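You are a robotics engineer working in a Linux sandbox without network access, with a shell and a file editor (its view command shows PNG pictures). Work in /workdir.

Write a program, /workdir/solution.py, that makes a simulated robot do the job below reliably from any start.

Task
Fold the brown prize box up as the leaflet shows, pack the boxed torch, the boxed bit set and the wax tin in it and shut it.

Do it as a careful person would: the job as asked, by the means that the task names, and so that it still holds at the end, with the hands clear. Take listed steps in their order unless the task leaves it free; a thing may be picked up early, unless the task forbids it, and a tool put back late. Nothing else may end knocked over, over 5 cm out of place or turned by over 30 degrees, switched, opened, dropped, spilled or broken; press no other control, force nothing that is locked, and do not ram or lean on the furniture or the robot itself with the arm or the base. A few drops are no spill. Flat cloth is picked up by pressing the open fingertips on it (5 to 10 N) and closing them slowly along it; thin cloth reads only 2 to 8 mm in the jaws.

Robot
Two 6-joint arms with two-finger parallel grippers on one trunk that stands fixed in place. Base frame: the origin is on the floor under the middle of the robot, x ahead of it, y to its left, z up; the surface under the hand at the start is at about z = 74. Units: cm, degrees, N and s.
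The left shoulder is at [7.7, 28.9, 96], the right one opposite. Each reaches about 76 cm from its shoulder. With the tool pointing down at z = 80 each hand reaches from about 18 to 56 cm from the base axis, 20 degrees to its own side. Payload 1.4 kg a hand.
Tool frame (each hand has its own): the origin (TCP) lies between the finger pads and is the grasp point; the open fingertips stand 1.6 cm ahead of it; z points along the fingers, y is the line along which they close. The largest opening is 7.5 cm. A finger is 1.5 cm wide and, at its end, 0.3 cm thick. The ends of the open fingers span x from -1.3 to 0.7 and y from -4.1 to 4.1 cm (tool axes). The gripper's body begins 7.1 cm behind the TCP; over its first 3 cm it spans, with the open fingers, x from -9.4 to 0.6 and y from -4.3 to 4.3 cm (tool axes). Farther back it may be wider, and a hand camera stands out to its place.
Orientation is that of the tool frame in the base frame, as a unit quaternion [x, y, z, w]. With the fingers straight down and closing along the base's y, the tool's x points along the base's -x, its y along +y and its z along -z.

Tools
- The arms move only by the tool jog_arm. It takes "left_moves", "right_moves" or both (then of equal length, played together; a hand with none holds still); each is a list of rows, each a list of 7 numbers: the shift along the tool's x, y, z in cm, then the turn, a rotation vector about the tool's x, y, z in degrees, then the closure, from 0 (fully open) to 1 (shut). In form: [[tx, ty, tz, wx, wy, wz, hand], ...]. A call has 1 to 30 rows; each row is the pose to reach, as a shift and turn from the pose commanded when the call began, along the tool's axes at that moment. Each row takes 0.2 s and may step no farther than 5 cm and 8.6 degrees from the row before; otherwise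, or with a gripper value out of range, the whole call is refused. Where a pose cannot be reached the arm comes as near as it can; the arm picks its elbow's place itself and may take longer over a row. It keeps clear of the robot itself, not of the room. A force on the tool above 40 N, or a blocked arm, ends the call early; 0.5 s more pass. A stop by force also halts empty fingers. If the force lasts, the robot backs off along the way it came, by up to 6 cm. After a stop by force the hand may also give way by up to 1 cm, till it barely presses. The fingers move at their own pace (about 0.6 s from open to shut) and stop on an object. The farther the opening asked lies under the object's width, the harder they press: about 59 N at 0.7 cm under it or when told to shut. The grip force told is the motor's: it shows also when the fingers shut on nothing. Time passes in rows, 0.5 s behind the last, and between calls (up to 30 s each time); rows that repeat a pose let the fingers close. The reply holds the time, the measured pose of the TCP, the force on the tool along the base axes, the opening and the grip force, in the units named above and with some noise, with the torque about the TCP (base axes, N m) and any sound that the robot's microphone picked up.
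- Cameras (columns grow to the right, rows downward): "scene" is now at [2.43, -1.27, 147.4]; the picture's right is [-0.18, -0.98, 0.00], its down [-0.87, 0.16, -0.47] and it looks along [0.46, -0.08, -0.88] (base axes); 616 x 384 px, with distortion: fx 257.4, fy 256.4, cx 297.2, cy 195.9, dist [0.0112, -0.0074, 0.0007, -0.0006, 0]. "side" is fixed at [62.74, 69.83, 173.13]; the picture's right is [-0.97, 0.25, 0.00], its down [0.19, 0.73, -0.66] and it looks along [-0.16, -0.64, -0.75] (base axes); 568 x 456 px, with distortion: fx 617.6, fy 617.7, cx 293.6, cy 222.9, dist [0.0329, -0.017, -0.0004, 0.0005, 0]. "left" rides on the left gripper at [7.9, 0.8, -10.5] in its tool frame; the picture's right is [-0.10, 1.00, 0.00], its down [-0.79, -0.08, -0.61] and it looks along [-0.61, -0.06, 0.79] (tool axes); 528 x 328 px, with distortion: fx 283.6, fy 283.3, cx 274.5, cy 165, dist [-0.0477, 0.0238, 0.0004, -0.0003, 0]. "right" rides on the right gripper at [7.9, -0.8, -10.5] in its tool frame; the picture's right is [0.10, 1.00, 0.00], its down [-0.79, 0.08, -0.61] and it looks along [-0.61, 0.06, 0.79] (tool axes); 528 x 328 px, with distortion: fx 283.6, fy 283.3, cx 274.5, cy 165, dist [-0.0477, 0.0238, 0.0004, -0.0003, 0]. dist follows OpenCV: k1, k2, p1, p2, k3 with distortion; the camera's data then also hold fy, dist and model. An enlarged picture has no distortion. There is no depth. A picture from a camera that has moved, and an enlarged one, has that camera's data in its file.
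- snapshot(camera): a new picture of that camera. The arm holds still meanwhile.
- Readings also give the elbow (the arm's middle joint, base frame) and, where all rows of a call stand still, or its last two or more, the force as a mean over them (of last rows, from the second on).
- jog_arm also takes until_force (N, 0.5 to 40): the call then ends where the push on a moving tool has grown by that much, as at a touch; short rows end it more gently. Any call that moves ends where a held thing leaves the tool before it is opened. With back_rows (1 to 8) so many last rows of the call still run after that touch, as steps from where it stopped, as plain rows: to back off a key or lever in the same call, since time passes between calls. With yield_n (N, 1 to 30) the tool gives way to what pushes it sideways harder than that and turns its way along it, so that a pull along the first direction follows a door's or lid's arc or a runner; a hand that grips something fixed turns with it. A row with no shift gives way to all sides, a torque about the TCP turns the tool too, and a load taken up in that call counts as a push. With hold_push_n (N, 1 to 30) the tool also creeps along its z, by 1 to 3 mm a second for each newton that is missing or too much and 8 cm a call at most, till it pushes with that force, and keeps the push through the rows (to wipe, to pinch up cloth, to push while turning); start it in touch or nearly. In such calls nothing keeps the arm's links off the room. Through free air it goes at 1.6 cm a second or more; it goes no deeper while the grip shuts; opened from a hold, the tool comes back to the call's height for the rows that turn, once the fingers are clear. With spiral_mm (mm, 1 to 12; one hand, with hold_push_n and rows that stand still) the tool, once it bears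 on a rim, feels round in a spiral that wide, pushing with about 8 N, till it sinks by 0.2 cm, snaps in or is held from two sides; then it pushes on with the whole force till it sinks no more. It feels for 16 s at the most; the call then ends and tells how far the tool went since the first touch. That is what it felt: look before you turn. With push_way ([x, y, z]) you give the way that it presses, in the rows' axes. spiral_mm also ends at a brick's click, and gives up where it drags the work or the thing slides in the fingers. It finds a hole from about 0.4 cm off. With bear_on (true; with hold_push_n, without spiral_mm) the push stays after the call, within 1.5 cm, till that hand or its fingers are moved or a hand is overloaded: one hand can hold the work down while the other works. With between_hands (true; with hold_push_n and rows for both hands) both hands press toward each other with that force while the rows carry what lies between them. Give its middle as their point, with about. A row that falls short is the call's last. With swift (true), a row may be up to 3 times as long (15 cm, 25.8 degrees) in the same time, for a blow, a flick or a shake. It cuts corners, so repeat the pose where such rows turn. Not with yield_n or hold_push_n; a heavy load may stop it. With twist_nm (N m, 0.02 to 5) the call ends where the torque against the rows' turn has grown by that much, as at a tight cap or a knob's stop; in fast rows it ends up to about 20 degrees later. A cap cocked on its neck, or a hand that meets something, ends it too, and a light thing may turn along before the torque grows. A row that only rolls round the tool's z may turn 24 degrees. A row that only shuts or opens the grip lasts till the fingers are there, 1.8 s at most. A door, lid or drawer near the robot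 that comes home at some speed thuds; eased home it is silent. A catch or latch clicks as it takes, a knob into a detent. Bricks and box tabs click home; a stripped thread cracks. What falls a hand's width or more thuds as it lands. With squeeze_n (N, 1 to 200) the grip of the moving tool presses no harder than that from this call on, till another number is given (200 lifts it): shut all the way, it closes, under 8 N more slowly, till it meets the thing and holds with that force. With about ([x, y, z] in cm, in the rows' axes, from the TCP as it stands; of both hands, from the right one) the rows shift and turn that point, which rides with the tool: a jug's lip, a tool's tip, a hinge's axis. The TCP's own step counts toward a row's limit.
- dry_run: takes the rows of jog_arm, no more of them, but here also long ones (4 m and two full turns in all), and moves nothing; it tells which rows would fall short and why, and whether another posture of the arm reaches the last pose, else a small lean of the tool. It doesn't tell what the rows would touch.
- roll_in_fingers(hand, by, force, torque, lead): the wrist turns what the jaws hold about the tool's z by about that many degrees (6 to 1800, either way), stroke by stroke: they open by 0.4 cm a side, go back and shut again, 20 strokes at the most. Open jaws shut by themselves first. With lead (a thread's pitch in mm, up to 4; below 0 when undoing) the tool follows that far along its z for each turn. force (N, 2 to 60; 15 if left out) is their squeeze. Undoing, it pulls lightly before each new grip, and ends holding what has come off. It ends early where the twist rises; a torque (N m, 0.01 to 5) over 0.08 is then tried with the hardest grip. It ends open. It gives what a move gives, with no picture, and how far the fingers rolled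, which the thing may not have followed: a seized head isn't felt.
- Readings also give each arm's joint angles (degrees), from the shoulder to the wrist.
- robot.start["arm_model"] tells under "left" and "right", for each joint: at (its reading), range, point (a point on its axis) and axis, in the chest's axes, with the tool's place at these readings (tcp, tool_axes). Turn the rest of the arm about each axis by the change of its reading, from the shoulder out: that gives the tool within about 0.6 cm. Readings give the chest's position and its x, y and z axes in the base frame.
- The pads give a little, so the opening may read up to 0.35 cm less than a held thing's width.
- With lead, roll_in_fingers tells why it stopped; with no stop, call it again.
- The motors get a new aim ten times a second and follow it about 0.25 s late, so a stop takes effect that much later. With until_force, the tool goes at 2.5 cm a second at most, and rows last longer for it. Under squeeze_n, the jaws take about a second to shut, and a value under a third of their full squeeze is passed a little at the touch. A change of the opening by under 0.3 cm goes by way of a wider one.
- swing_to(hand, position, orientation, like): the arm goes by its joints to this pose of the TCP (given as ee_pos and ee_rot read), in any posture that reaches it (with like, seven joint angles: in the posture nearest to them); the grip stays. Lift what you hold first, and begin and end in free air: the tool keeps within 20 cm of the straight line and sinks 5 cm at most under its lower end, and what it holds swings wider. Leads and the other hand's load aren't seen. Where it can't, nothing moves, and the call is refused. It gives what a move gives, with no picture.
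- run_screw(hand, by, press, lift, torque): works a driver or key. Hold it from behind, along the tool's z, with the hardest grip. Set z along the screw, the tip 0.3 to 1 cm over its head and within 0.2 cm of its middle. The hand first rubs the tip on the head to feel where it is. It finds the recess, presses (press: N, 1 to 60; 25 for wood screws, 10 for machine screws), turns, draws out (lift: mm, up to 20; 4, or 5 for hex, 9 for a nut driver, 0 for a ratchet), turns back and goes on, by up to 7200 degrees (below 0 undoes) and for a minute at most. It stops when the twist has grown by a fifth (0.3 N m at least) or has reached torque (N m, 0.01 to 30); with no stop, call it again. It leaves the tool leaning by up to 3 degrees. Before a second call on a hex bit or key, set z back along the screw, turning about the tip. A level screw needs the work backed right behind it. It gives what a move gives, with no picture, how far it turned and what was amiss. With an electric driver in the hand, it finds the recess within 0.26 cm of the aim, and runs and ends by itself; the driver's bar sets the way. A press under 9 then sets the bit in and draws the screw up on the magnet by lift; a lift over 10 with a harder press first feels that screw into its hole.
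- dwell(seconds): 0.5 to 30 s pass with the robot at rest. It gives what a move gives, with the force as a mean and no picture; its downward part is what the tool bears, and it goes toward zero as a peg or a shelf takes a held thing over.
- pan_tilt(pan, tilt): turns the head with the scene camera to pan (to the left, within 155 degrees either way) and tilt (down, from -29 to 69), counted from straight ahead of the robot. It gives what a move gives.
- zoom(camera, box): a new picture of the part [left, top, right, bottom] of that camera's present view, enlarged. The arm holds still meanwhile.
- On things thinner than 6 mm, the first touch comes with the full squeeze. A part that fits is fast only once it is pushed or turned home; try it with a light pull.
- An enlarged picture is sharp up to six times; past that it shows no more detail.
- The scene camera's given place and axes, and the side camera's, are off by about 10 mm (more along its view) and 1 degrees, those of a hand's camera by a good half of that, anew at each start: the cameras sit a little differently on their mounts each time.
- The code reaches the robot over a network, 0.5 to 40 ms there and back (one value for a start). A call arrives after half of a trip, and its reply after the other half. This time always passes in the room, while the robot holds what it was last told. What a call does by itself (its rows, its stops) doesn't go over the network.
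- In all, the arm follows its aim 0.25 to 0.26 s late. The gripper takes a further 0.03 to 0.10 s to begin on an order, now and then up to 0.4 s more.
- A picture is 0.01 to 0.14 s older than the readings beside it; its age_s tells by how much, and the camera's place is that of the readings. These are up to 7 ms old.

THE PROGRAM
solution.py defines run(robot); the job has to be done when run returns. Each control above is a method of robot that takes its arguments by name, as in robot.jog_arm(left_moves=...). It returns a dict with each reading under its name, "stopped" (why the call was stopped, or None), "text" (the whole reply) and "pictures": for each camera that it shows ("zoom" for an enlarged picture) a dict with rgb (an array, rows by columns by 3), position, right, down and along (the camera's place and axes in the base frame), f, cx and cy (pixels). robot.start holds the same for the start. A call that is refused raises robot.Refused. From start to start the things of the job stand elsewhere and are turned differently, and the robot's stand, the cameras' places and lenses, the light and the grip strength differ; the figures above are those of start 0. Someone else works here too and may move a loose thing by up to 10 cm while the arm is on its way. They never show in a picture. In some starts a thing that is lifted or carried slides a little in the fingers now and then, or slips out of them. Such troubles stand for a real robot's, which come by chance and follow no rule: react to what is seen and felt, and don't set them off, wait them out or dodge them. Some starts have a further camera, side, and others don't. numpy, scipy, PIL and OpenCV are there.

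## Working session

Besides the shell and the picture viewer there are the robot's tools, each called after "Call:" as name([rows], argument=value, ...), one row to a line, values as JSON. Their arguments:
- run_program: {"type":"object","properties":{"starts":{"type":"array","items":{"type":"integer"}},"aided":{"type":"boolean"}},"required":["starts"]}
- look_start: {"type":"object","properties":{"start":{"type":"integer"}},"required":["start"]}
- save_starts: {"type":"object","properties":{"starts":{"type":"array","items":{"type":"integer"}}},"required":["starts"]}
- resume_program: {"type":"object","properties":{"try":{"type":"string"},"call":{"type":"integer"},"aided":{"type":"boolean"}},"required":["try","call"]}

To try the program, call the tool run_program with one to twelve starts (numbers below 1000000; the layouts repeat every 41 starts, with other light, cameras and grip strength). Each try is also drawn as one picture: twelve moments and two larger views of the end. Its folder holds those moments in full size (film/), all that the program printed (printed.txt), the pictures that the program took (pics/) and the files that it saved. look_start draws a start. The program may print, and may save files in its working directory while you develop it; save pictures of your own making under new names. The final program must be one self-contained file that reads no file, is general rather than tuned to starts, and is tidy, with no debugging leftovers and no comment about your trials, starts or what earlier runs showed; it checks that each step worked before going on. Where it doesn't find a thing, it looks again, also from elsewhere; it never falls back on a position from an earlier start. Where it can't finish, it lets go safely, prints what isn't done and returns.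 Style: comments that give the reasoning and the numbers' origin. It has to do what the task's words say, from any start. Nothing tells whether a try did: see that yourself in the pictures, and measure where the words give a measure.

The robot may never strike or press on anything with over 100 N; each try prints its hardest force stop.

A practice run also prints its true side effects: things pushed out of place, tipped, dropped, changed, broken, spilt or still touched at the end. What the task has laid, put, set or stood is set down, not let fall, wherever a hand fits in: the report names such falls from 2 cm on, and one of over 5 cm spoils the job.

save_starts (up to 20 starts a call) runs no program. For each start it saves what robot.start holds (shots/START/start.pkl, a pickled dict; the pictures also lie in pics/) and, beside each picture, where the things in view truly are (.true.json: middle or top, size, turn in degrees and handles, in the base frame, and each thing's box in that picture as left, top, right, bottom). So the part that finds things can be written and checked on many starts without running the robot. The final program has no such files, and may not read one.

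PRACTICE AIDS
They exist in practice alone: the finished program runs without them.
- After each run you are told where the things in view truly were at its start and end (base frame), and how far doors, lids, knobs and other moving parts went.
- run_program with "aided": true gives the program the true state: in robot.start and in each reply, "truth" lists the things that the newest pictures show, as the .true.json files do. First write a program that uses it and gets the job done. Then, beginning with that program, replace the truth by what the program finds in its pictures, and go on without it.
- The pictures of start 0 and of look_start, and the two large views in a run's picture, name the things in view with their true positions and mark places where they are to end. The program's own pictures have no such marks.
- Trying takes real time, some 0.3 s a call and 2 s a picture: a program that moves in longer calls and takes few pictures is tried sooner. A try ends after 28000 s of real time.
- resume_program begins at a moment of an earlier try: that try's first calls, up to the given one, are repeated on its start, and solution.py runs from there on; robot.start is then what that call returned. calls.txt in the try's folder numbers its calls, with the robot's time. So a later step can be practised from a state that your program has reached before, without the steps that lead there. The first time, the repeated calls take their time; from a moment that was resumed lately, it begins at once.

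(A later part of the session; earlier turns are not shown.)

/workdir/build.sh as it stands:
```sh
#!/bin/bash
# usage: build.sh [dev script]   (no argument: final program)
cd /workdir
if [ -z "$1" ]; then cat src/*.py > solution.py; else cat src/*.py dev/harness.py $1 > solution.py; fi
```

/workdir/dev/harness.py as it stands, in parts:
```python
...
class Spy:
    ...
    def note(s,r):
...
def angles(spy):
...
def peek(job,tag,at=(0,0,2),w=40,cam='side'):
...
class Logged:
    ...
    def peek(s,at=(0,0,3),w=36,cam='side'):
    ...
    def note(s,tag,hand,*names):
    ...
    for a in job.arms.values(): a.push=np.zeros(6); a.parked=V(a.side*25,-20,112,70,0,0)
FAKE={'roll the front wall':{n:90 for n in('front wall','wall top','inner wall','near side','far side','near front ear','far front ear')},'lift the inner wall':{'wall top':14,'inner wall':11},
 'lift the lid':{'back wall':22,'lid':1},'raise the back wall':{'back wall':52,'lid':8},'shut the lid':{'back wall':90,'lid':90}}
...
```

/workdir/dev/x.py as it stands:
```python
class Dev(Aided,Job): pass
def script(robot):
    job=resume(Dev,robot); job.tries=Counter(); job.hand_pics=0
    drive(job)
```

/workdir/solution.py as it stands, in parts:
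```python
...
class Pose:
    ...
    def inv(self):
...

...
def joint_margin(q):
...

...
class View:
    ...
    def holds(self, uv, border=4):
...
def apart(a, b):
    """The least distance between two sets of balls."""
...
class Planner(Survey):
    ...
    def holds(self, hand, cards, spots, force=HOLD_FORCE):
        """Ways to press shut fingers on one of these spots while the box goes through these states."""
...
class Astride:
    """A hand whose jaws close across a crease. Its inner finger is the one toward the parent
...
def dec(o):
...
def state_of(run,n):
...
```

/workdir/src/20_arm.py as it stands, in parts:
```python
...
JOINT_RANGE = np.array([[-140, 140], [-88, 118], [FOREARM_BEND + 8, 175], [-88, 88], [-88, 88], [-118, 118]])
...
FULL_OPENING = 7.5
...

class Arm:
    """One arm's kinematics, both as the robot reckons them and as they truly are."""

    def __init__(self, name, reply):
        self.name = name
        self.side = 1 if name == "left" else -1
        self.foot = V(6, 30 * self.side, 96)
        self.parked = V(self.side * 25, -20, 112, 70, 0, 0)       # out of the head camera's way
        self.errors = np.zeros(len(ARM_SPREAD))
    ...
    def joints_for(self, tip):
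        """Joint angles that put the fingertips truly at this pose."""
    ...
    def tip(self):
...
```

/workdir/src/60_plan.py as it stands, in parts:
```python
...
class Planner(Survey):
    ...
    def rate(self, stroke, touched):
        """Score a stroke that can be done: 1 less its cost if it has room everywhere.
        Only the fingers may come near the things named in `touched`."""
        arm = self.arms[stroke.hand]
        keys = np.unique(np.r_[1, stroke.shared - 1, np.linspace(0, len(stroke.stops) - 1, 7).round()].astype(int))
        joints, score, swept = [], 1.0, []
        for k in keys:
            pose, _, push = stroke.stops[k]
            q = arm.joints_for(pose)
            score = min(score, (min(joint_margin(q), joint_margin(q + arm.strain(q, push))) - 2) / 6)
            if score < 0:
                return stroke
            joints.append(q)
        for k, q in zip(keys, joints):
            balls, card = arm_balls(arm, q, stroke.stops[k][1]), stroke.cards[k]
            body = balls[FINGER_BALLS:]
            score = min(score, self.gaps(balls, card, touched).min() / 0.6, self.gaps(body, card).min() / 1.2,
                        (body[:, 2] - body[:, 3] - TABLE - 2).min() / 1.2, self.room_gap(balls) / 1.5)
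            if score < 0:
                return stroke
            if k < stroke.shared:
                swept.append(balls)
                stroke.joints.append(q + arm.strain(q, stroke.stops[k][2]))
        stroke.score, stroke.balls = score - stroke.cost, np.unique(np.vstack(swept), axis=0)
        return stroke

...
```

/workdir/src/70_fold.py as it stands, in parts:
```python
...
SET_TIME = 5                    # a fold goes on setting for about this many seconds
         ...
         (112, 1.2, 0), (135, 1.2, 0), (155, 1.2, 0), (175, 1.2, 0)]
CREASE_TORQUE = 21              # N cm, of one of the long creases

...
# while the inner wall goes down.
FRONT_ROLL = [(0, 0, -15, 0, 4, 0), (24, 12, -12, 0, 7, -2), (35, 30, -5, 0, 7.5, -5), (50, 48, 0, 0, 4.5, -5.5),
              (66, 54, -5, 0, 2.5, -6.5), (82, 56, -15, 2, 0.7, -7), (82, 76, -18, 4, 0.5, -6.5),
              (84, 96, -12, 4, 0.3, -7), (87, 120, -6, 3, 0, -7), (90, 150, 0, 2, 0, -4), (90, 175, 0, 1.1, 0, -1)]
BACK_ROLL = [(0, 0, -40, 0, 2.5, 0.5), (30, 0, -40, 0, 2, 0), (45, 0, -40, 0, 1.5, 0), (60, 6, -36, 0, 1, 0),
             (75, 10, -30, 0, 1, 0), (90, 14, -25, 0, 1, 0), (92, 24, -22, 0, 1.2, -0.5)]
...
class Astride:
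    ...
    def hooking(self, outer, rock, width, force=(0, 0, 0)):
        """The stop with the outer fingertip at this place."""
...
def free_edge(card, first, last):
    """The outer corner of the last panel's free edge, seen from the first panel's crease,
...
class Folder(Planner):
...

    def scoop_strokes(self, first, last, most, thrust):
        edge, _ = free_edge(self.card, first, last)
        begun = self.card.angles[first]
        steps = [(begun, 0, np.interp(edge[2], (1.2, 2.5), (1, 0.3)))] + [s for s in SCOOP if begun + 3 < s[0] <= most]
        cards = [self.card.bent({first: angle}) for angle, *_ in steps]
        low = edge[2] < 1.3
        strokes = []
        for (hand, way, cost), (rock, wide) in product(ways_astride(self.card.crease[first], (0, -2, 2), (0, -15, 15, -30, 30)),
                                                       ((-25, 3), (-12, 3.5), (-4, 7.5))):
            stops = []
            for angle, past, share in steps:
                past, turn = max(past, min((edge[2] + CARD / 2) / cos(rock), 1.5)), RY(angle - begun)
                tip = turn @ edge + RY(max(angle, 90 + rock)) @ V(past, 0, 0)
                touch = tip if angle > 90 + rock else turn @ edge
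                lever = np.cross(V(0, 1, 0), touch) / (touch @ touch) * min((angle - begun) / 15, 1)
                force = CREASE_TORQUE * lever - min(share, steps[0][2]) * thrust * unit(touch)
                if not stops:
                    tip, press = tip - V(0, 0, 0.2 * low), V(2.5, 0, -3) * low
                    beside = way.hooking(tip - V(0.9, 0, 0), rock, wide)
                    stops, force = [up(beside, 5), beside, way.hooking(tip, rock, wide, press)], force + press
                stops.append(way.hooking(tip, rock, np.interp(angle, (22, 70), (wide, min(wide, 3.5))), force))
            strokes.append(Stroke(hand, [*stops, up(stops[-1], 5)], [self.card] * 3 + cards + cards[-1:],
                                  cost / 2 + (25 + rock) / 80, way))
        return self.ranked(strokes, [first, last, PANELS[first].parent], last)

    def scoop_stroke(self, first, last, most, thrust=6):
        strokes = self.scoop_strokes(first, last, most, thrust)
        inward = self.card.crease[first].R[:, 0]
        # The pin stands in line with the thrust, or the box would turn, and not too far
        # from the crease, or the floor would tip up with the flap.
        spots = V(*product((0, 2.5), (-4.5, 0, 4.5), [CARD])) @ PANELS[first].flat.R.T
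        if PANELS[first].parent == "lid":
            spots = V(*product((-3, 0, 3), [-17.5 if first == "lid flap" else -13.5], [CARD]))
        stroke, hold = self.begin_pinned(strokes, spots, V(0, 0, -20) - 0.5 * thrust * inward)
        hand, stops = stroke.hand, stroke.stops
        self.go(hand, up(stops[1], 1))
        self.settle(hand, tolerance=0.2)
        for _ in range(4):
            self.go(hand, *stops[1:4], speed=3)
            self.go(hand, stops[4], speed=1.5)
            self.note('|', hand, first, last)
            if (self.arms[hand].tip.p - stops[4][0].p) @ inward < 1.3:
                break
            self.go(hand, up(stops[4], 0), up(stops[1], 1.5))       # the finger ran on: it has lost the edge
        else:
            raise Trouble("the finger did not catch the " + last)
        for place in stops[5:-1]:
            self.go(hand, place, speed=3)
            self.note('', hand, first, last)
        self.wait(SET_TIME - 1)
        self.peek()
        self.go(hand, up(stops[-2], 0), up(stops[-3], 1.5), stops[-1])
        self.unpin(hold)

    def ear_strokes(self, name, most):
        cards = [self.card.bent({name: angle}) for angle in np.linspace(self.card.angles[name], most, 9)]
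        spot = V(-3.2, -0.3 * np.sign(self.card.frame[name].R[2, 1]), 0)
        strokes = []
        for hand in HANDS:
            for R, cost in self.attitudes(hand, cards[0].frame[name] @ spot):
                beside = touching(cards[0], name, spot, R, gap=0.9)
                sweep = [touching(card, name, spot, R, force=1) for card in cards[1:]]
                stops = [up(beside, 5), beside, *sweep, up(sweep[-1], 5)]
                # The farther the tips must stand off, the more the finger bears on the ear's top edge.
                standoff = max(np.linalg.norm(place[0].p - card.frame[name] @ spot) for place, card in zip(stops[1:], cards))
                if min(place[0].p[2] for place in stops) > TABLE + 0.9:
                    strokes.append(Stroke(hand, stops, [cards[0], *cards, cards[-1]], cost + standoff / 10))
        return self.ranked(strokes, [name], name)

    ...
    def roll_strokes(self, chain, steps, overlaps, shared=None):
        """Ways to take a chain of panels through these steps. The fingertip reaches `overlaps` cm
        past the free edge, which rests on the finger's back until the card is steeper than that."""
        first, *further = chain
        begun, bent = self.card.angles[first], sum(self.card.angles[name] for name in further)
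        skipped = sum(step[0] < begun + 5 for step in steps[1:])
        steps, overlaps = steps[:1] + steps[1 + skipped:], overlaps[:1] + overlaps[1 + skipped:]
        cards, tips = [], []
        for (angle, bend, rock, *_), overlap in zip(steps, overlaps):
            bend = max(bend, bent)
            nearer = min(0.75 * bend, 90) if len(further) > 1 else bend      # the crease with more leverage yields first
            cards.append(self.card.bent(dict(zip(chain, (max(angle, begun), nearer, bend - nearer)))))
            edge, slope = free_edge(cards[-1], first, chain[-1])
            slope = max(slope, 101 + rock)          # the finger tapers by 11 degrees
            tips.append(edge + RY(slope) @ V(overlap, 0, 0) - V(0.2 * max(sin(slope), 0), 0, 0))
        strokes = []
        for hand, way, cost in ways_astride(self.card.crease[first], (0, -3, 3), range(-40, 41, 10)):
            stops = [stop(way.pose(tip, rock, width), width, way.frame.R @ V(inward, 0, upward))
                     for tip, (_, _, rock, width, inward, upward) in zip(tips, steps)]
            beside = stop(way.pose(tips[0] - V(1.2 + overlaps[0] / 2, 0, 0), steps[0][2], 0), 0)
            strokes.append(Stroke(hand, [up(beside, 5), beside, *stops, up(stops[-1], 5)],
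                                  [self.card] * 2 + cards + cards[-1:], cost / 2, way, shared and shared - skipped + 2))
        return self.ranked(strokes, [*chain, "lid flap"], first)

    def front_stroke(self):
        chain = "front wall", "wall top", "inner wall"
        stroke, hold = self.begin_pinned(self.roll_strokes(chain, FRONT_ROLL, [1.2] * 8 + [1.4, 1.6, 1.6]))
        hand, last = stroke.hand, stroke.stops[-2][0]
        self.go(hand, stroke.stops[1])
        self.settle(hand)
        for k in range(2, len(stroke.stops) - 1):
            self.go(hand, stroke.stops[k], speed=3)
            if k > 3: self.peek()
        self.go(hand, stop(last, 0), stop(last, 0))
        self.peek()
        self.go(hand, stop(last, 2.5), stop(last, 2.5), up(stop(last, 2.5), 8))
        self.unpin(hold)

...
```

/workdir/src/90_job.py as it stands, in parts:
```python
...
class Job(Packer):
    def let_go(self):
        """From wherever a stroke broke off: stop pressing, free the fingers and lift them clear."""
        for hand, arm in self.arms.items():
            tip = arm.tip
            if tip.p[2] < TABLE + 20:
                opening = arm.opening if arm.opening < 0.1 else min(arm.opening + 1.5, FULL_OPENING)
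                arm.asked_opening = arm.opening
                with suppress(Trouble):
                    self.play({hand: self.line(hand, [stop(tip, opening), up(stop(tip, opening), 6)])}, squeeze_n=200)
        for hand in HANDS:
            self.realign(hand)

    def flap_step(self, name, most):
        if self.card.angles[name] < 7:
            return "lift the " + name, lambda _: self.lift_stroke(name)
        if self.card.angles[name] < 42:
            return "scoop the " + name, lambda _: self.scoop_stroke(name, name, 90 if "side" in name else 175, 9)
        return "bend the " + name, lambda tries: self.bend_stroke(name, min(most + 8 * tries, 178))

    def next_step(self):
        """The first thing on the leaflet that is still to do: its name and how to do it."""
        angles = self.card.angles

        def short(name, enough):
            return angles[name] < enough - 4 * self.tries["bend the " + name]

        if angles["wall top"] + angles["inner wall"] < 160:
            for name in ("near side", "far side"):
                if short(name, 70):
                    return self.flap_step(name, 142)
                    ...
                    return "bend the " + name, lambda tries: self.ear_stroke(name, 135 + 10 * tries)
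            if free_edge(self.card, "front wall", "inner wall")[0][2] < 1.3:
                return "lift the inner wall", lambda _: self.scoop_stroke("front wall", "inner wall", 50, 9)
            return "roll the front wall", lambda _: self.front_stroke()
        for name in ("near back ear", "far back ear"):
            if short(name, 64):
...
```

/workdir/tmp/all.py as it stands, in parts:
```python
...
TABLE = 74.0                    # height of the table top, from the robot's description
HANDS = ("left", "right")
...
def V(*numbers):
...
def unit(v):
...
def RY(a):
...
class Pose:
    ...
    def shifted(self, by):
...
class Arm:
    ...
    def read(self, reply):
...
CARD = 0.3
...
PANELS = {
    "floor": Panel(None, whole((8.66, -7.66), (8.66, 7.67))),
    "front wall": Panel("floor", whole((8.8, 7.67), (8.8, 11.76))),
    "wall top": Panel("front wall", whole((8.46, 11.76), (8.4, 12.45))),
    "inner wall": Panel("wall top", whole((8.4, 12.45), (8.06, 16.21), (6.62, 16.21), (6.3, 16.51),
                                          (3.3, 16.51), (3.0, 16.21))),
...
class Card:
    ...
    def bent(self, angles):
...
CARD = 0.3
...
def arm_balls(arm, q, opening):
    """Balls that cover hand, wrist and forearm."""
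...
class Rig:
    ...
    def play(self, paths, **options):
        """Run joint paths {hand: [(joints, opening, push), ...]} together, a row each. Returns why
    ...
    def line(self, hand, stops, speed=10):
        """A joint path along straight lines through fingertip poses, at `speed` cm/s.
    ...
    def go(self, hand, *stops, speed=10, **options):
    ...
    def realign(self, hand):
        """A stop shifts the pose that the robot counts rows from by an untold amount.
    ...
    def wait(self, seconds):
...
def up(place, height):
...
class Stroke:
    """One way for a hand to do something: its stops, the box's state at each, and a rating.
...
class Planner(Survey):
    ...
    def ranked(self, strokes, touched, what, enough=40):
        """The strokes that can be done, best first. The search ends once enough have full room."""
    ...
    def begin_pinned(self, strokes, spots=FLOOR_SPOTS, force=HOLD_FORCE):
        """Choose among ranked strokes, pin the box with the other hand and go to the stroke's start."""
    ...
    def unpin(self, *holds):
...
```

Call:
resume_program(try="runs/045_start16", call=240, aided=true)

```text
start 16: the program ran to its end; ended at 541 s after 48 calls; force stops 1, the hardest at 40 N; side effects: none; picture: runs/047_start16/film.png
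truly, at the start (base frame, cm): brown prize box middle [40.1, -11.9, 74.1], turned -177.0 degrees; boxed torch middle [54.6, 19.0, 75.3], turned -179.0 degrees; brown prize box inside top [40.1, -12.1, 74.3], turned -177.0 degrees; boxed bit set middle [30.2, 15.0, 75.0], turned -155.0 degrees; wax tin middle [40.4, 21.6, 75.0], turned 174.0 degrees; brown prize box right side middle [29.4, -12.4, 74.1], turned to 0.0 degrees (shut 90.0, open 0.0); brown prize box right front ear middle [29.0, -2.5, 74.1], turned to -0.0 degrees (shut 90.0, open 0.0); brown prize box right back ear middle [29.8, -22.0, 74.1], turned to 0.0 degrees (shut 90.0, open 0.0); brown prize box front wall middle [39.7, -2.2, 74.1], turned to -0.0 degrees (shut 90.0, open 0.0); steel ball middle [37.3, 32.0, 75.9], turned -90.0 degrees; brown prize box wall top middle [39.5, 0.2, 74.1], turned to 0.0 degrees (shut 90.0, open 0.0); brown prize box inner wall middle [39.4, 2.5, 74.1], turned to 0.0 degrees (shut 90.0, open 0.0); steel ball middle [37.3, 36.0, 75.9], turned -90.0 degrees; brown prize box back wall middle [40.5, -21.6, 74.1], turned to -0.0 degrees (shut 90.0, open 0.0); teal cell middle [41.5, 33.8, 75.7], turned -90.0 degrees; thumb nut middle [30.2, 39.5, 74.6], turned -90.0 degrees
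truly, at the end (base frame, cm): brown prize box middle [39.6, -12.2, 74.1], turned 176.0 degrees; boxed torch middle [54.6, 19.0, 75.3], turned -179.0 degrees; brown prize box inside top [39.6, -12.4, 74.3], turned 176.0 degrees; boxed bit set middle [30.2, 15.0, 75.0], turned -155.0 degrees; wax tin middle [40.4, 21.6, 75.0], turned 174.0 degrees; thumb nut middle [30.2, 39.5, 74.6], turned -90.0 degrees; thumb nut middle [30.2, 45.5, 74.6], turned -90.0 degrees; steel ball middle [37.3, 36.0, 75.9], turned -90.0 degrees; steel ball middle [37.3, 40.0, 75.9], turned -90.0 degrees; steel ball middle [37.3, 32.0, 75.9], turned -90.0 degrees; steel ball middle [37.3, 44.0, 75.9], turned -90.0 degrees; brown prize box right lid wing middle [28.4, -30.6, 74.2], turned to 0.3 degrees (shut 90.0, open 0.0); teal cell middle [41.5, 33.8, 75.7], turned -90.0 degrees; teal cell middle [41.5, 42.2, 75.7], turned -90.0 degrees; brown prize box lid flap middle [37.5, -39.8, 74.2], turned to 0.1 degrees (shut 90.0, open 0.0); brown prize box right back ear middle [29.8, -21.1, 76.1], turned to -0.1 degrees (shut 90.0, open 0.0)
truly, parts that move: brown prize box right side turns from 90 (shut) to 0 (open) degrees: 0 at the start, 0 to 78 on the way, 76.3 at the end; brown prize box right front ear turns from 90 (shut) to 0 (open) degrees: -0 at the start, -0 to 111.6 on the way, 76.9 at the end; brown prize box right back ear turns from 90 (shut) to 0 (open) degrees: 0 at the start, -0.1 to 0 on the way, -0.1 at the end; brown prize box front wall turns from 90 (shut) to 0 (open) degrees: -0 at the start, -0 to 96.6 on the way, 49.8 at the end; brown prize box wall top turns from 90 (shut) to 0 (open) degrees: 0 at the start, 0 to 12.3 on the way, 2.4 at the end; brown prize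 box inner wall turns from 90 (shut) to 0 (open) degrees: 0 at the start, 0 to 10.3 on the way, 1 at the end; brown prize box back wall turns from 90 (shut) to 0 (open) degrees: -0 at the start, -0 to 0.3 on the way, 0 at the end; brown prize box right lid wing turns from 90 (shut) to 0 (open) degrees: 0.2 at the start, 0.2 to 0.3 on the way, 0.3 at the end
resumed 045_start16 240
roll front wall <0.94 l[ 0 18]z[0 3] r[-4 -4]z[-1 -3]> [248]  l[ 0.3 13.2  5.4]e[ 0.3 -0.3  0.2]o0.0F[-1 -8 -9] (39.1,-12.0,-2.1) fw=38 wt=12 iw=10
[250]  l[ 0.2 10.   6.6]e[ 0.2 -0.4  0. ]o0.0F[-1 -4 -6] (39.1,-12.0,-2.2) fw=65 wt=12 iw=10 ns=73 nfe=80 ffe=79
[252]  l[0.3 8.2 6.3]e[ 0.3  0.  -0.6]o0.0F[ 0 -3 -4] (39.1,-12.0,-2.2) fw=82 wt=8 iw=5 ns=73 nfe=86 ffe=86
[254]  l[-0.3  8.9  4.1]e[-0.3  1.7 -2.2]o1.9F[ 0 -1  0] (39.1,-12.0,-2.2) fw=88 wt=5 iw=3 ns=73 nfe=89 ffe=89
[256]  l[-0.4  9.5  3.6]e[-0.4  2.1 -1.5]o4.0F[ 0 -3 -2] (39.1,-12.0,-2.2) fw=92 wt=3 ns=72 nfe=93 ffe=93
[258]  l[-0.3  9.6  2.7]e[-0.3  2.7 -1.6]o4.0F[-1 -3 -6] (39.1,-12.0,-2.3) fw=93 wt=6 iw=3 ns=72 nfe=100 ffe=99
[260]  l[-0.2  9.1  2.1]e[-0.2  2.6 -1.1]o2.9F[-1 -3 -7] (39.1,-12.0,-2.2) fw=95 wt=9 iw=6 ns=72 nfe=109 ffe=106
[262]  l[-0.1  8.8  2. ]e[-0.1  2.  -0.4]o2.0F[-1 -2 -5] (39.1,-12.0,-2.2) fw=97 wt=12 iw=8 ns=70 nfe=112 ffe=110
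[264]  l[0.  8.3 2. ]e[ 0.   1.1 -0.1]o1.1F[ 0 -1 -1] (39.1,-12.0,-2.3) fw=96 wt=11 iw=8 ns=70 nfe=106 ffe=105
[266]  l[0.1 8.1 2.1]e[ 0.1  0.9 -0. ]o0.0F[ 0 -1  1] (39.1,-12.0,-2.3) fw=93 wt=9 iw=6 ns=70 nfe=99 ffe=99
[270 504s] (38.0,-12.2,-0.7) fw=53 wt=3 ns=69 fs=68
bend near side <1.00 r[-8  0]z[-1  0]>   >>[274] stopped in row 9 (right hand): the force on the tool passed its limit at 40 N (the readings are from after the stop); the commanded pose is now the me
TROUBLE a move was stopped (stopped in row 9 (right hand): the force on the tool passed its limit 
[275]  r[-7.  -0.1  1.3]e[ 0.  -0.1 -0. ]o3.0F[0 0 0] (41.1,-12.1,-5.4) fw=51 ns=78
[280 521s] (40.6,-12.4,-3.2) fw=51 ns=77
bend far side <0.72 r[ 8 -2]z[ 1 -2]> held:91/2.9 [288 541s] (38.6,-12.5,-2.9) fs=78 ffe=77
HALT roll the front wall
end call 288 t 540.8 cpu 3
```

```bash
cd /workdir; python - <<'E'
s=open('src/70_fold.py').read()
a=s.index("FRONT_ROLL = ["); b=s.index("BACK_ROLL = [")
s=s[:a]+'''FRONT_ROLL = [(0, 0, -35, 0, 1, 0), (32, 72, -32, 0, 4, -0.3), (48, 78, -28, 0, 4.5, -1.6), (66, 80, -24, 0, 3.8, -3.5),
              (84, 82, -20, 3, 2.5, -5.5), (85, 100, -16, 4.2, 0.8, -8.5), (87, 125, -8, 3.2, 0, -8.5),
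              (90, 150, 0, 2.2, 0, -6), (90, 175, 0, 1.1, 0, -1)]
'''+s[b:]
s=s.replace('''            nearer = min(0.75 * bend, 90) if len(further) > 1 else bend      # the crease with more leverage yields first
''','''            nearer = np.interp(bend, (50, 95, 180), (0, 15, 90)) if len(further) > 1 else bend
''')
s=s.replace("[1.2] * 8 + [1.4, 1.6, 1.6]","[1.2] * 6 + [1.3, 1.5, 1.5]").replace("if k > 3: self.peek()","if k > 2: self.peek()")
s=s.replace('''CREASE_TORQUE = 21 ''','''# Creasing the inner wall in the jaws: the three creases' angles, the opening, and the force (inward,
# upward). Pressing the front wall back spares the middle crease, so that the wall's top stays in line
# with the front wall and later keeps the ears from slipping under the inner wall.
FRONT_CHAIN = "front wall", "wall top", "inner wall"
CREASING = [((50, 8, 7), 3, 2, 0.5), ((50, 8, 7), 0, 0, 0), ((60, 10, 12), 0, 0, 0), ((38, 12, 50), 0, -2, -3),
            ((20, 13, 87), 0, -2, -7), ((24, 2, 52), 0, 0, 0), ((24, 2, 52), 3, 0, 0)]
CREASE_TORQUE = 21 ''')
s=s.replace('''            strokes.append(Stroke(hand, [*stops, up(stops[-1], 5)], [self.card] * 3 + cards + cards[-1:],
                                  cost / 2 + (25 + rock) / 80, way))
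        return self.ranked(strokes, [first, last, PANELS[first].parent], last)
''','''            for card, (_, width, inward, upward) in zip(later, sequel):
                end, slope = free_edge(card, first, last)
                stops.append(way.hooking(end + RY(slope) @ V(2.2, 0, 0), slope - 90, width, V(inward, 0, upward)))
            strokes.append(Stroke(hand, [*stops, up(stops[-1], 5)], [self.card] * 3 + cards + later + (cards + later)[-1:],
                                  cost / 2 + (25 + rock) / 80, way))
        return self.ranked(strokes, [first, last, PANELS[first].parent, PANELS[last].parent], last)
''')
s=s.replace("def scoop_strokes(self, first, last, most, thrust):","def scoop_strokes(self, first, last, most, sequel):")
s=s.replace('''        low = edge[2] < 1.3
''','''        later = [self.card.bent(dict(zip(FRONT_CHAIN, angles))) for angles, *_ in sequel]
        low = edge[2] < 1.3
''')
s=s.replace("* thrust * unit(touch)","* THRUST * unit(touch)").replace("0.5 * thrust * inward","0.5 * THRUST * inward")
s=s.replace("CREASE_TORQUE = 21 ","THRUST = 9\nCREASE_TORQUE = 21 ")
s=s.replace('''    def scoop_stroke(self, first, last, most, thrust=6):
        strokes = self.scoop_strokes(first, last, most, thrust)
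''','''    def scoop_up(self, first, last, most, sequel=()):
        strokes = self.scoop_strokes(first, last, most, sequel)
''')
s=s.replace("product((0, 2.5), (-4.5, 0, 4.5), [CARD])","product((0, 3.5), (-4.5, 0, 4.5), [CARD])")
s=s.replace('''        for place in stops[5:-1]:
            self.go(hand, place, speed=3)
            self.note('', hand, first, last)
        self.wait(SET_TIME - 1)
        self.peek()
        self.go(hand, up(stops[-2], 0), up(stops[-3], 1.5), stops[-1])
        self.unpin(hold)
''','''        return hand, stops[5:], hold

    def scoop_stroke(self, name, most):
        hand, stops, hold = self.scoop_up(name, name, most)
        for place in stops[:-1]:
            self.go(hand, place, speed=3)
            self.note('', hand, name)
        self.wait(SET_TIME - 1)
        self.peek()
        self.go(hand, up(stops[-2], 0), up(stops[-3], 1.5), stops[-1])
        self.unpin(hold)

    def crease_stroke(self):
        hand, stops, hold = self.scoop_up("front wall", "inner wall", 50, CREASING)
        for place in stops[:-3]:
            self.go(hand, place, speed=3)
            self.note('', hand, *FRONT_CHAIN)
        self.wait(SET_TIME - 1)
        self.peek()
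        self.go(hand, *stops[-3:], speed=5)
        self.unpin(hold)
''')
s=s.replace('''        chain = "front wall", "wall top", "inner wall"
        stroke, hold = self.begin_pinned(self.roll_strokes(chain,''','''        stroke, hold = self.begin_pinned(self.roll_strokes(FRONT_CHAIN,''')
s=s.replace('''        cards = [self.card.bent({name: angle}) for angle in np.linspace(self.card.angles[name], most, 9)]
''','''        wall, angles = PANELS[name].parent, self.card.angles         # the push on the ear also rights its wall
        cards = [self.card.bent({name: angle, wall: np.interp(angle - angles[name], (0, 30), (angles[wall], max(angles[wall], 85)))})
                 for angle in np.linspace(angles[name], most, 9)]
''')
open('src/70_fold.py','w').write(s)
s=open('src/90_job.py').read()
s=s.replace('''                if short(name, 70):''','''                if short(name, 70) and angles[name.replace("side", "front ear")] < 25:''')
s=s.replace('''            if free_edge(self.card, "front wall", "inner wall")[0][2] < 1.3:
                return "lift the inner wall", lambda _: self.scoop_stroke("front wall", "inner wall", 50, 9)
''','''            if angles["wall top"] + angles["inner wall"] < 25:
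                return "crease the inner wall", lambda _: self.crease_stroke()
''').replace('self.scoop_stroke(name, name, 90 if "side" in name else 175, 9)','self.scoop_stroke(name, 90 if "side" in name else 175)')
open('src/90_job.py','w').write(s)
s=open('dev/harness.py').read()
s=s.replace("'lift the inner wall':{'wall top':14,'inner wall':11}","'crease the inner wall':{'front wall':24,'inner wall':50}")
open('dev/harness.py','w').write(s)
E
./build.sh dev/x.py; python dev/mock0.py 16 45 240 | cut -c1-200 | head -4
```

```text
crease inner wall <0.98 l[ 2 15]z[0 4] r[-4 -4]z[0 0]> |:-0,0e1.6,1.3 |:-0,0e1.6,1.3 |:-0,0e1.6,1.3 |:-0,0e1.6,1.3 TROUBLE the finger did not catch the inner wall

roll front wall <0.94 l[ 0 15]z[0 6] r[-4 -4]z[-1 -3]> 
bend near back ear <0.73 r[-11 -11]z[-3 -1] l[-5  3]z[2 2]> held:0e0.1,-0.6 
```

Call:
resume_program(try="runs/045_start16", call=240, aided=true)

```text
start 16: the program ran to its end; ended at 502 s after 22 calls; force stops 0; side effects: prize inner is still touched; picture: runs/048_start16/film.png
truly, at the start (base frame, cm): brown prize box middle [40.1, -11.9, 74.1], turned -177.0 degrees; boxed torch middle [54.6, 19.0, 75.3], turned -179.0 degrees; brown prize box inside top [40.1, -12.1, 74.3], turned -177.0 degrees; boxed bit set middle [30.2, 15.0, 75.0], turned -155.0 degrees; wax tin middle [40.4, 21.6, 75.0], turned 174.0 degrees; brown prize box right side middle [29.4, -12.4, 74.1], turned to 0.0 degrees (shut 90.0, open 0.0); brown prize box right front ear middle [29.0, -2.5, 74.1], turned to -0.0 degrees (shut 90.0, open 0.0); brown prize box right back ear middle [29.8, -22.0, 74.1], turned to 0.0 degrees (shut 90.0, open 0.0); brown prize box front wall middle [39.7, -2.2, 74.1],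 turned to -0.0 degrees (shut 90.0, open 0.0); steel ball middle [37.3, 32.0, 75.9], turned -90.0 degrees; brown prize box wall top middle [39.5, 0.2, 74.1], turned to 0.0 degrees (shut 90.0, open 0.0); brown prize box inner wall middle [39.4, 2.5, 74.1], turned to 0.0 degrees (shut 90.0, open 0.0); steel ball middle [37.3, 36.0, 75.9], turned -90.0 degrees; brown prize box back wall middle [40.5, -21.6, 74.1], turned to -0.0 degrees (shut 90.0, open 0.0); teal cell middle [41.5, 33.8, 75.7], turned -90.0 degrees; thumb nut middle [30.2, 39.5, 74.6], turned -90.0 degrees
truly, at the end (base frame, cm): brown prize box middle [29.6, 30.2, 89.4], turned -151.0 degrees; boxed torch middle [54.6, 19.0, 75.3], turned -179.0 degrees; brown prize box inside top [29.7, 30.0, 89.4], turned -151.0 degrees; boxed bit set middle [30.2, 15.0, 75.0], turned -155.0 degrees; wax tin middle [40.4, 21.6, 75.0], turned 174.0 degrees; brown prize box inner wall middle [23.4, 36.9, 99.5], turned to 25.9 degrees (shut 90.0, open 0.0); brown prize box wall top middle [24.0, 37.0, 97.3], turned to 1.2 degrees (shut 90.0, open 0.0); brown prize box front wall middle [24.9, 36.1, 95.2], turned to 27.8 degrees (shut 90.0, open 0.0); brown prize box left front ear middle [31.8, 37.4, 97.3], turned to 75.4 degrees (shut 90.0, open 0.0); brown prize box right front ear middle [20.1, 30.9, 94.3], turned to 76.7 degrees (shut 90.0, open 0.0); brown prize box left side middle [37.8, 33.5, 92.9], turned to 71.0 degrees (shut 90.0, open 0.0); brown prize box right side middle [21.9, 24.8, 89.1], turned to 74.2 degrees (shut 90.0, open 0.0); brown prize box back wall middle [34.5, 23.5, 84.3], turned to 3.0 degrees (shut 90.0, open 0.0); brown prize box left back ear middle [42.7, 27.0, 87.7], turned to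 -1.2 degrees (shut 90.0, open 0.0); brown prize box right back ear middle [26.7, 18.2, 83.9], turned to -0.1 degrees (shut 90.0, open 0.0); thumb nut middle [30.2, 39.5, 74.6], turned -90.0 degrees
truly, parts that move: brown prize box right side turns from 90 (shut) to 0 (open) degrees: 0 at the start, 0 to 74.9 on the way, 74.2 at the end; brown prize box right front ear turns from 90 (shut) to 0 (open) degrees: -0 at the start, -0 to 78.1 on the way, 76.7 at the end; brown prize box right back ear turns from 90 (shut) to 0 (open) degrees: 0 at the start, -0.1 to 0 on the way, -0.1 at the end; brown prize box front wall turns from 90 (shut) to 0 (open) degrees: -0 at the start, -0 to 58.3 on the way, 27.8 at the end; brown prize box wall top turns from 90 (shut) to 0 (open) degrees: 0 at the start, 0 to 14.3 on the way, 1.2 at the end; brown prize box inner wall turns from 90 (shut) to 0 (open) degrees: 0 at the start, 0 to 51.1 on the way, 25.9 at the end; brown prize box back wall turns from 90 (shut) to 0 (open) degrees: -0 at the start, -0 to 3 on the way, 3 at the end; brown prize box right lid wing turns from 90 (shut) to 0 (open) degrees: 0.2 at the start, 0.2 to 0.2 on the way, 0.2 at the end
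resumed 045_start16 240
crease inner wall <0.98 l[ 2 15]z[0 4] r[-4 -4]z[0 0]> |:23,1e0.4,-0.2 :35,5,4e0.8,0.0 :44,7,6e0.6,-0.4 :49,7,6e0.0,-0.1 :47,9,9e0.1,-0.2 :58,11,11e0.1,-0.3 :34,14,49e-0.0,-0.4 TROUBLE a pose is out of reach
[253]  l[ 2.2 11.2  4.4]e[ 0.2  0.  -0.4]o0.2F[-1  2 -1] (39.0,-11.9,-1.8) fw=34 wt=14 iw=50
[258 500s] (27.6,28.8,34.4) fw=28 iw=26 bw=3
roll front wall TROUBLE no hand can reach the front wall
[259]  (30.0,25.2,19.5) 
[262 502s] (27.6,28.9,34.4) 
HALT roll the front wall
end call 262 t 501.6 cpu 2
```

```bash
cd /workdir; python - <<'E'
s=open('src/60_plan.py').read()
s=s.replace('''        joints, score, swept = [], 1.0, []
        for k in keys:
            pose, _, push = stroke.stops[k]
            q = arm.joints_for(pose)
''','''        joints, score, swept = {}, 1.0, []
        for k in sorted(range(len(stroke.stops)), key=lambda k: k not in keys):
            pose, _, push = stroke.stops[k]
            q = joints[k] = arm.joints_for(pose)
''').replace('''            joints.append(q)
        for k, q in zip(keys, joints):
            balls, card = arm_balls(arm, q, stroke.stops[k][1]), stroke.cards[k]
''','''        # The stops at which a joint is at its farthest must be looked at too.
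        table = np.array([joints[k] for k in sorted(joints)])[:, 3:]
        for k in np.unique(np.r_[keys, table.argmin(0), table.argmax(0)]):
            q, card = joints[k], stroke.cards[k]
            balls = arm_balls(arm, q, stroke.stops[k][1])
''')
open('src/60_plan.py','w').write(s)
s=open('src/90_job.py').read()
a=s.index("        for hand, arm in self.arms.items():\n            tip = arm.tip"); b=s.index("    def flap_step")
s=s[:a]+'''        for hand, arm in sorted(self.arms.items(), key=lambda pair: -pair[1].push[2]):      # the pinning hand last
            if arm.tip.p[2] < TABLE + 20:
                arm.aim, arm.asked_opening = arm.q, min(arm.opening + 1.5, FULL_OPENING)
                self.play({hand: [(arm.aim, arm.asked_opening, share * arm.push) for share in (0.7, 0.4, 0.1, 0, 0)]})
                path = self.line(hand, [arm.tip.shifted(V(0, 0, 7))], 6)
                self.play({hand: [(np.clip(q, *(JOINT_RANGE + (2, -2)).T), *rest) for q, *rest in path]})
        for hand in HANDS:
            self.realign(hand)

'''+s[b:]
s=s.replace("arm.aim, arm.asked_opening = arm.q, min(","arm.aim, arm.asked_opening = in_range(arm.q), min(").replace("np.clip(q, *(JOINT_RANGE + (2, -2)).T)","in_range(q)")
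open('src/90_job.py','w').write(s)
s=open('src/20_arm.py').read()
s=s.replace('''class Arm:''','''def in_range(q):
    return np.clip(q, JOINT_RANGE[:, 0] + 2, JOINT_RANGE[:, 1] - 2)


class Arm:''')
open('src/20_arm.py','w').write(s)
E
./build.sh dev/x.py; python dev/mock0.py 16 45 240 | cut -c1-100 | head -2
```

```text
crease inner wall TROUBLE the hands have no room to work together
```

```bash
cd /workdir; python - <<'E'
s=open('src/70_fold.py').read()
a=s.index("CREASING = ["); b=s.index("THRUST = 9")
s=s[:a]+'''CREASING = [((50, 8, 7), 3, 2, 0.5), ((50, 8, 7), 0, 0, 0), ((28, 12, 38), 0, -1, -3), ((3, 12, 88), 0, -0.5, -9),
            ((25, 3, 60), 0, 1, 0), ((54, 0, 48), 0, 3, 2), ((34, 0, 50), 1, 0, 0), ((34, 0, 50), 3, 0, 0)]
'''+s[b:]
s=s.replace('''        for place in stops[:-3]:
            self.go(hand, place, speed=3)
            self.note('', hand, *FRONT_CHAIN)''','''        for place in stops[:-5]:
            self.go(hand, place, speed=3)
            self.note('', hand, *FRONT_CHAIN)''').replace("self.go(hand, *stops[-3:], speed=5)","self.go(hand, *stops[-5:], speed=4)")
open('src/70_fold.py','w').write(s)
E
./build.sh dev/x.py; python dev/mock0.py 16 45 240 | cut -c1-100 | head -3
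```

```text
crease inner wall TROUBLE the hands have no room to work together

roll front wall <0.94 l[ 0 15]z[0 6] r[-4 -4]z[-1 -3]> 
```

```bash
cd /workdir; cat dev/feas.py; cat > tmp/t1.py <<'E'
exec(open('/workdir/solution.py').read())
d=state_of(45,240); job=object.__new__(Dev); job.__dict__.update(dec(d['state']))
arm=job.arms['left']; print(arm.errors[:6])
for facing in(-90,90):
  for tilt in(-30,-15,0,15,30):
    way=Astride(job.card.crease['front wall'],0,facing,tilt)
    print(facing,tilt,[ (rock,int(joint_margin(q)),int(np.minimum(q-JOINT_RANGE[:,0],JOINT_RANGE[:,1]-q).argmin())) for rock in(-25,0,13,22,30) for q in[arm.joints_for(way.pose(V(-4.4,0,1.6),rock,0))]])
S=job.scoop_strokes('front wall','inner wall',50,CREASING); print([(s.hand,round(s.score,2)) for s in S][:60:3])
E
python tmp/t1.py
```

```text
import sys;sys.path.insert(0,'/workdir/dev')
from off import *
import time
class Stop(Exception): pass
class J(Packer):
    def noted(s,b): s.best=b; raise Stop
    def dry_run(s,rows): return []
j=load('010_start16/ck_cal.pkl',cls=J); upgrade(j)
for a in j.arms.values(): a.errors*=0
def score(f):
    try: f()
    except Stop: return '%s%3d'%(j.best[1].hand[0],round(j.best[0]*10))
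    except Trouble as e: return '  --' if 'reach' in str(e) else '  xx'
def steps(x,y,yaw,far=4):
    j.card=Card(on_table(x,y,yaw)); j.backdrop=j.card.pose@Pose((12.7+far,0,0)); out=[]
    for it,p in zip(j.items,((52,24,-20),(42,24,50),(33,24,0))): it.pose=Pose((p[0],p[1],74+it.size[2]/2),RZ(p[2]))
    def do(f,**ang):
        t=time.time(); out.append(score(f)); T.append(time.time()-t); j.card=j.card.bent({k.replace('_',' '):v for k,v in ang.items()})
    for s in SIDES: do(lambda:j.lift_stroke(s+' side',s+' side'),**{s+' side':77})
    for s in SIDES: do(lambda:j.ear_stroke(s+' front ear',135),**{s+' front ear':78})
    do(lambda:j.lift_stroke('wall top','inner wall'),wall_top=14,inner_wall=11)
    do(j.front_stroke,front_wall=90,wall_top=90,inner_wall=90,near_side=90,far_side=90,near_front_ear=90,far_front_ear=90)
    for s in SIDES: do(lambda:j.ear_stroke(s+' back ear',135),**{s+' back ear':78})
    for n in('near wing','far wing','lid flap'): do(lambda:j.lift_stroke(n,n),**{n:98})
    do(j.lid_lift,back_wall=22,lid=1); do(j.back_stroke,back_wall=52,lid=8)
    for it in j.items:
        do(lambda:j.pack_stroke(it))
        if out[-1][0]!=' ': it.pose=j.best[1].detail[0]
    spots=np.array([j.card.pose.inv()@(it.pose@V(0,0,it.size[2]/2)) for it in j.items if j.is_packed(it)] or [V(0,3,0.3)])
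    do(lambda:j.shut_stroke(spots))
    print('%3d %3d %3d '%(x,y,yaw),' '.join(out),flush=True)
if __name__=='__main__':
    print('               ns   fs  nfe  ffe  pre roll  nbe  fbe   nW   fW flap lift back  tor  bit  tin shut')
    for a in sys.argv[1:]:
        T=[]; steps(*map(float,a.split(',')))
    print(np.round(T,1))
[ 1.15  0.06  1.13  5.22 -0.5  -4.43]
-90 -30 [(-25, 47, 2), (0, 66, 4), (13, 56, 4), (22, 49, 3), (30, 37, 3)]
-90 -15 [(-25, 61, 2), (0, 59, 3), (13, 42, 3), (22, 29, 3), (30, 14, 3)]
-90 0 [(-25, 67, 4), (0, 39, 3), (13, 21, 3), (22, 1, 2), (30, -9, 2)]
-90 15 [(-25, 41, 3), (0, 14, 3), (13, -9, 2), (22, -11, 3), (30, -15, 3)]
-90 30 [(-25, 5, 3), (0, -9, 3), (13, -14, 3), (22, -18, 3), (30, -22, 3)]
90 -30 [(-25, -11, 5), (0, -13, 5), (13, -12, 5), (22, -10, 5), (30, -8, 5)]
90 -15 [(-25, -17, 5), (0, -15, 5), (13, -13, 5), (22, -10, 5), (30, -7, 5)]
90 0 [(-25, -25, 5), (0, -19, 5), (13, -15, 5), (22, -12, 5), (30, -8, 5)]
90 15 [(-25, -36, 5), (0, -25, 5), (13, -19, 5), (22, -14, 5), (30, -18, 3)]
90 30 [(-25, -48, 5), (0, -32, 5), (13, -24, 5), (22, -22, 3), (30, -26, 3)]
[('left', 1.0), ('left', 0.84), ('left', 0.82), ('right', 0.7), ('left', 0.68), ('right', 0.68), ('right', 0.67), ('right', 0.59), ('left', np.float64(0.55)), ('left', 0.52), ('right', 0.52), ('left', 0.42), ('left', np.float64(0.19))]
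```

```bash
cd /workdir; cat > tmp/t1.py <<'E'
exec(open('/workdir/solution.py').read())
d=state_of(45,240); job=object.__new__(Dev); job.__dict__.update(dec(d['state']))
S=job.scoop_strokes('front wall','inner wall',50,CREASING)
cards = [S[0].cards[k] for k in np.linspace(0, S[0].shared - 1, 5).astype(int)]
spots = V(*product((0, 3.5), (-4.5, 0, 4.5), [CARD])) @ PANELS['front wall'].flat.R.T
H=job.holds('right',cards,spots,V(0,4.5,-20)); B=job.card.pose.inv()
print(len(H),Counter(tuple((B@h.stops[1][0].p)[:2].round().astype(int).tolist()) for h in H),Counter(round(h.cost*300) for h in H))
for s in S[:8]: print(s.hand,round(s.score,2),max(apart(s.balls,h.balls) for h in H).round(1),(B@s.balls[:,:3]).min(0))
E
python tmp/t1.py
```

```text
43 Counter({(-4, 0): 9, (0, 0): 9, (4, 0): 9, (-4, -4): 9, (0, -4): 7}) Counter({0: 43})
left 1.0 -0.4 [-16.49   1.69   1.52]
left 0.98 -1.5 [-17.83   1.56   1.51]
left 0.85 -2.0 [-20.77   1.18   1.61]
left 0.84 -0.4 [-15.9    1.69   1.49]
left 0.83 -0.5 [-22.08   1.03   1.6 ]
left 0.83 -2.3 [-19.45   1.32   1.63]
left 0.82 -1.5 [-17.21   1.56   1.47]
left 0.72 -1.5 [-16.92   1.56   1.48]
```

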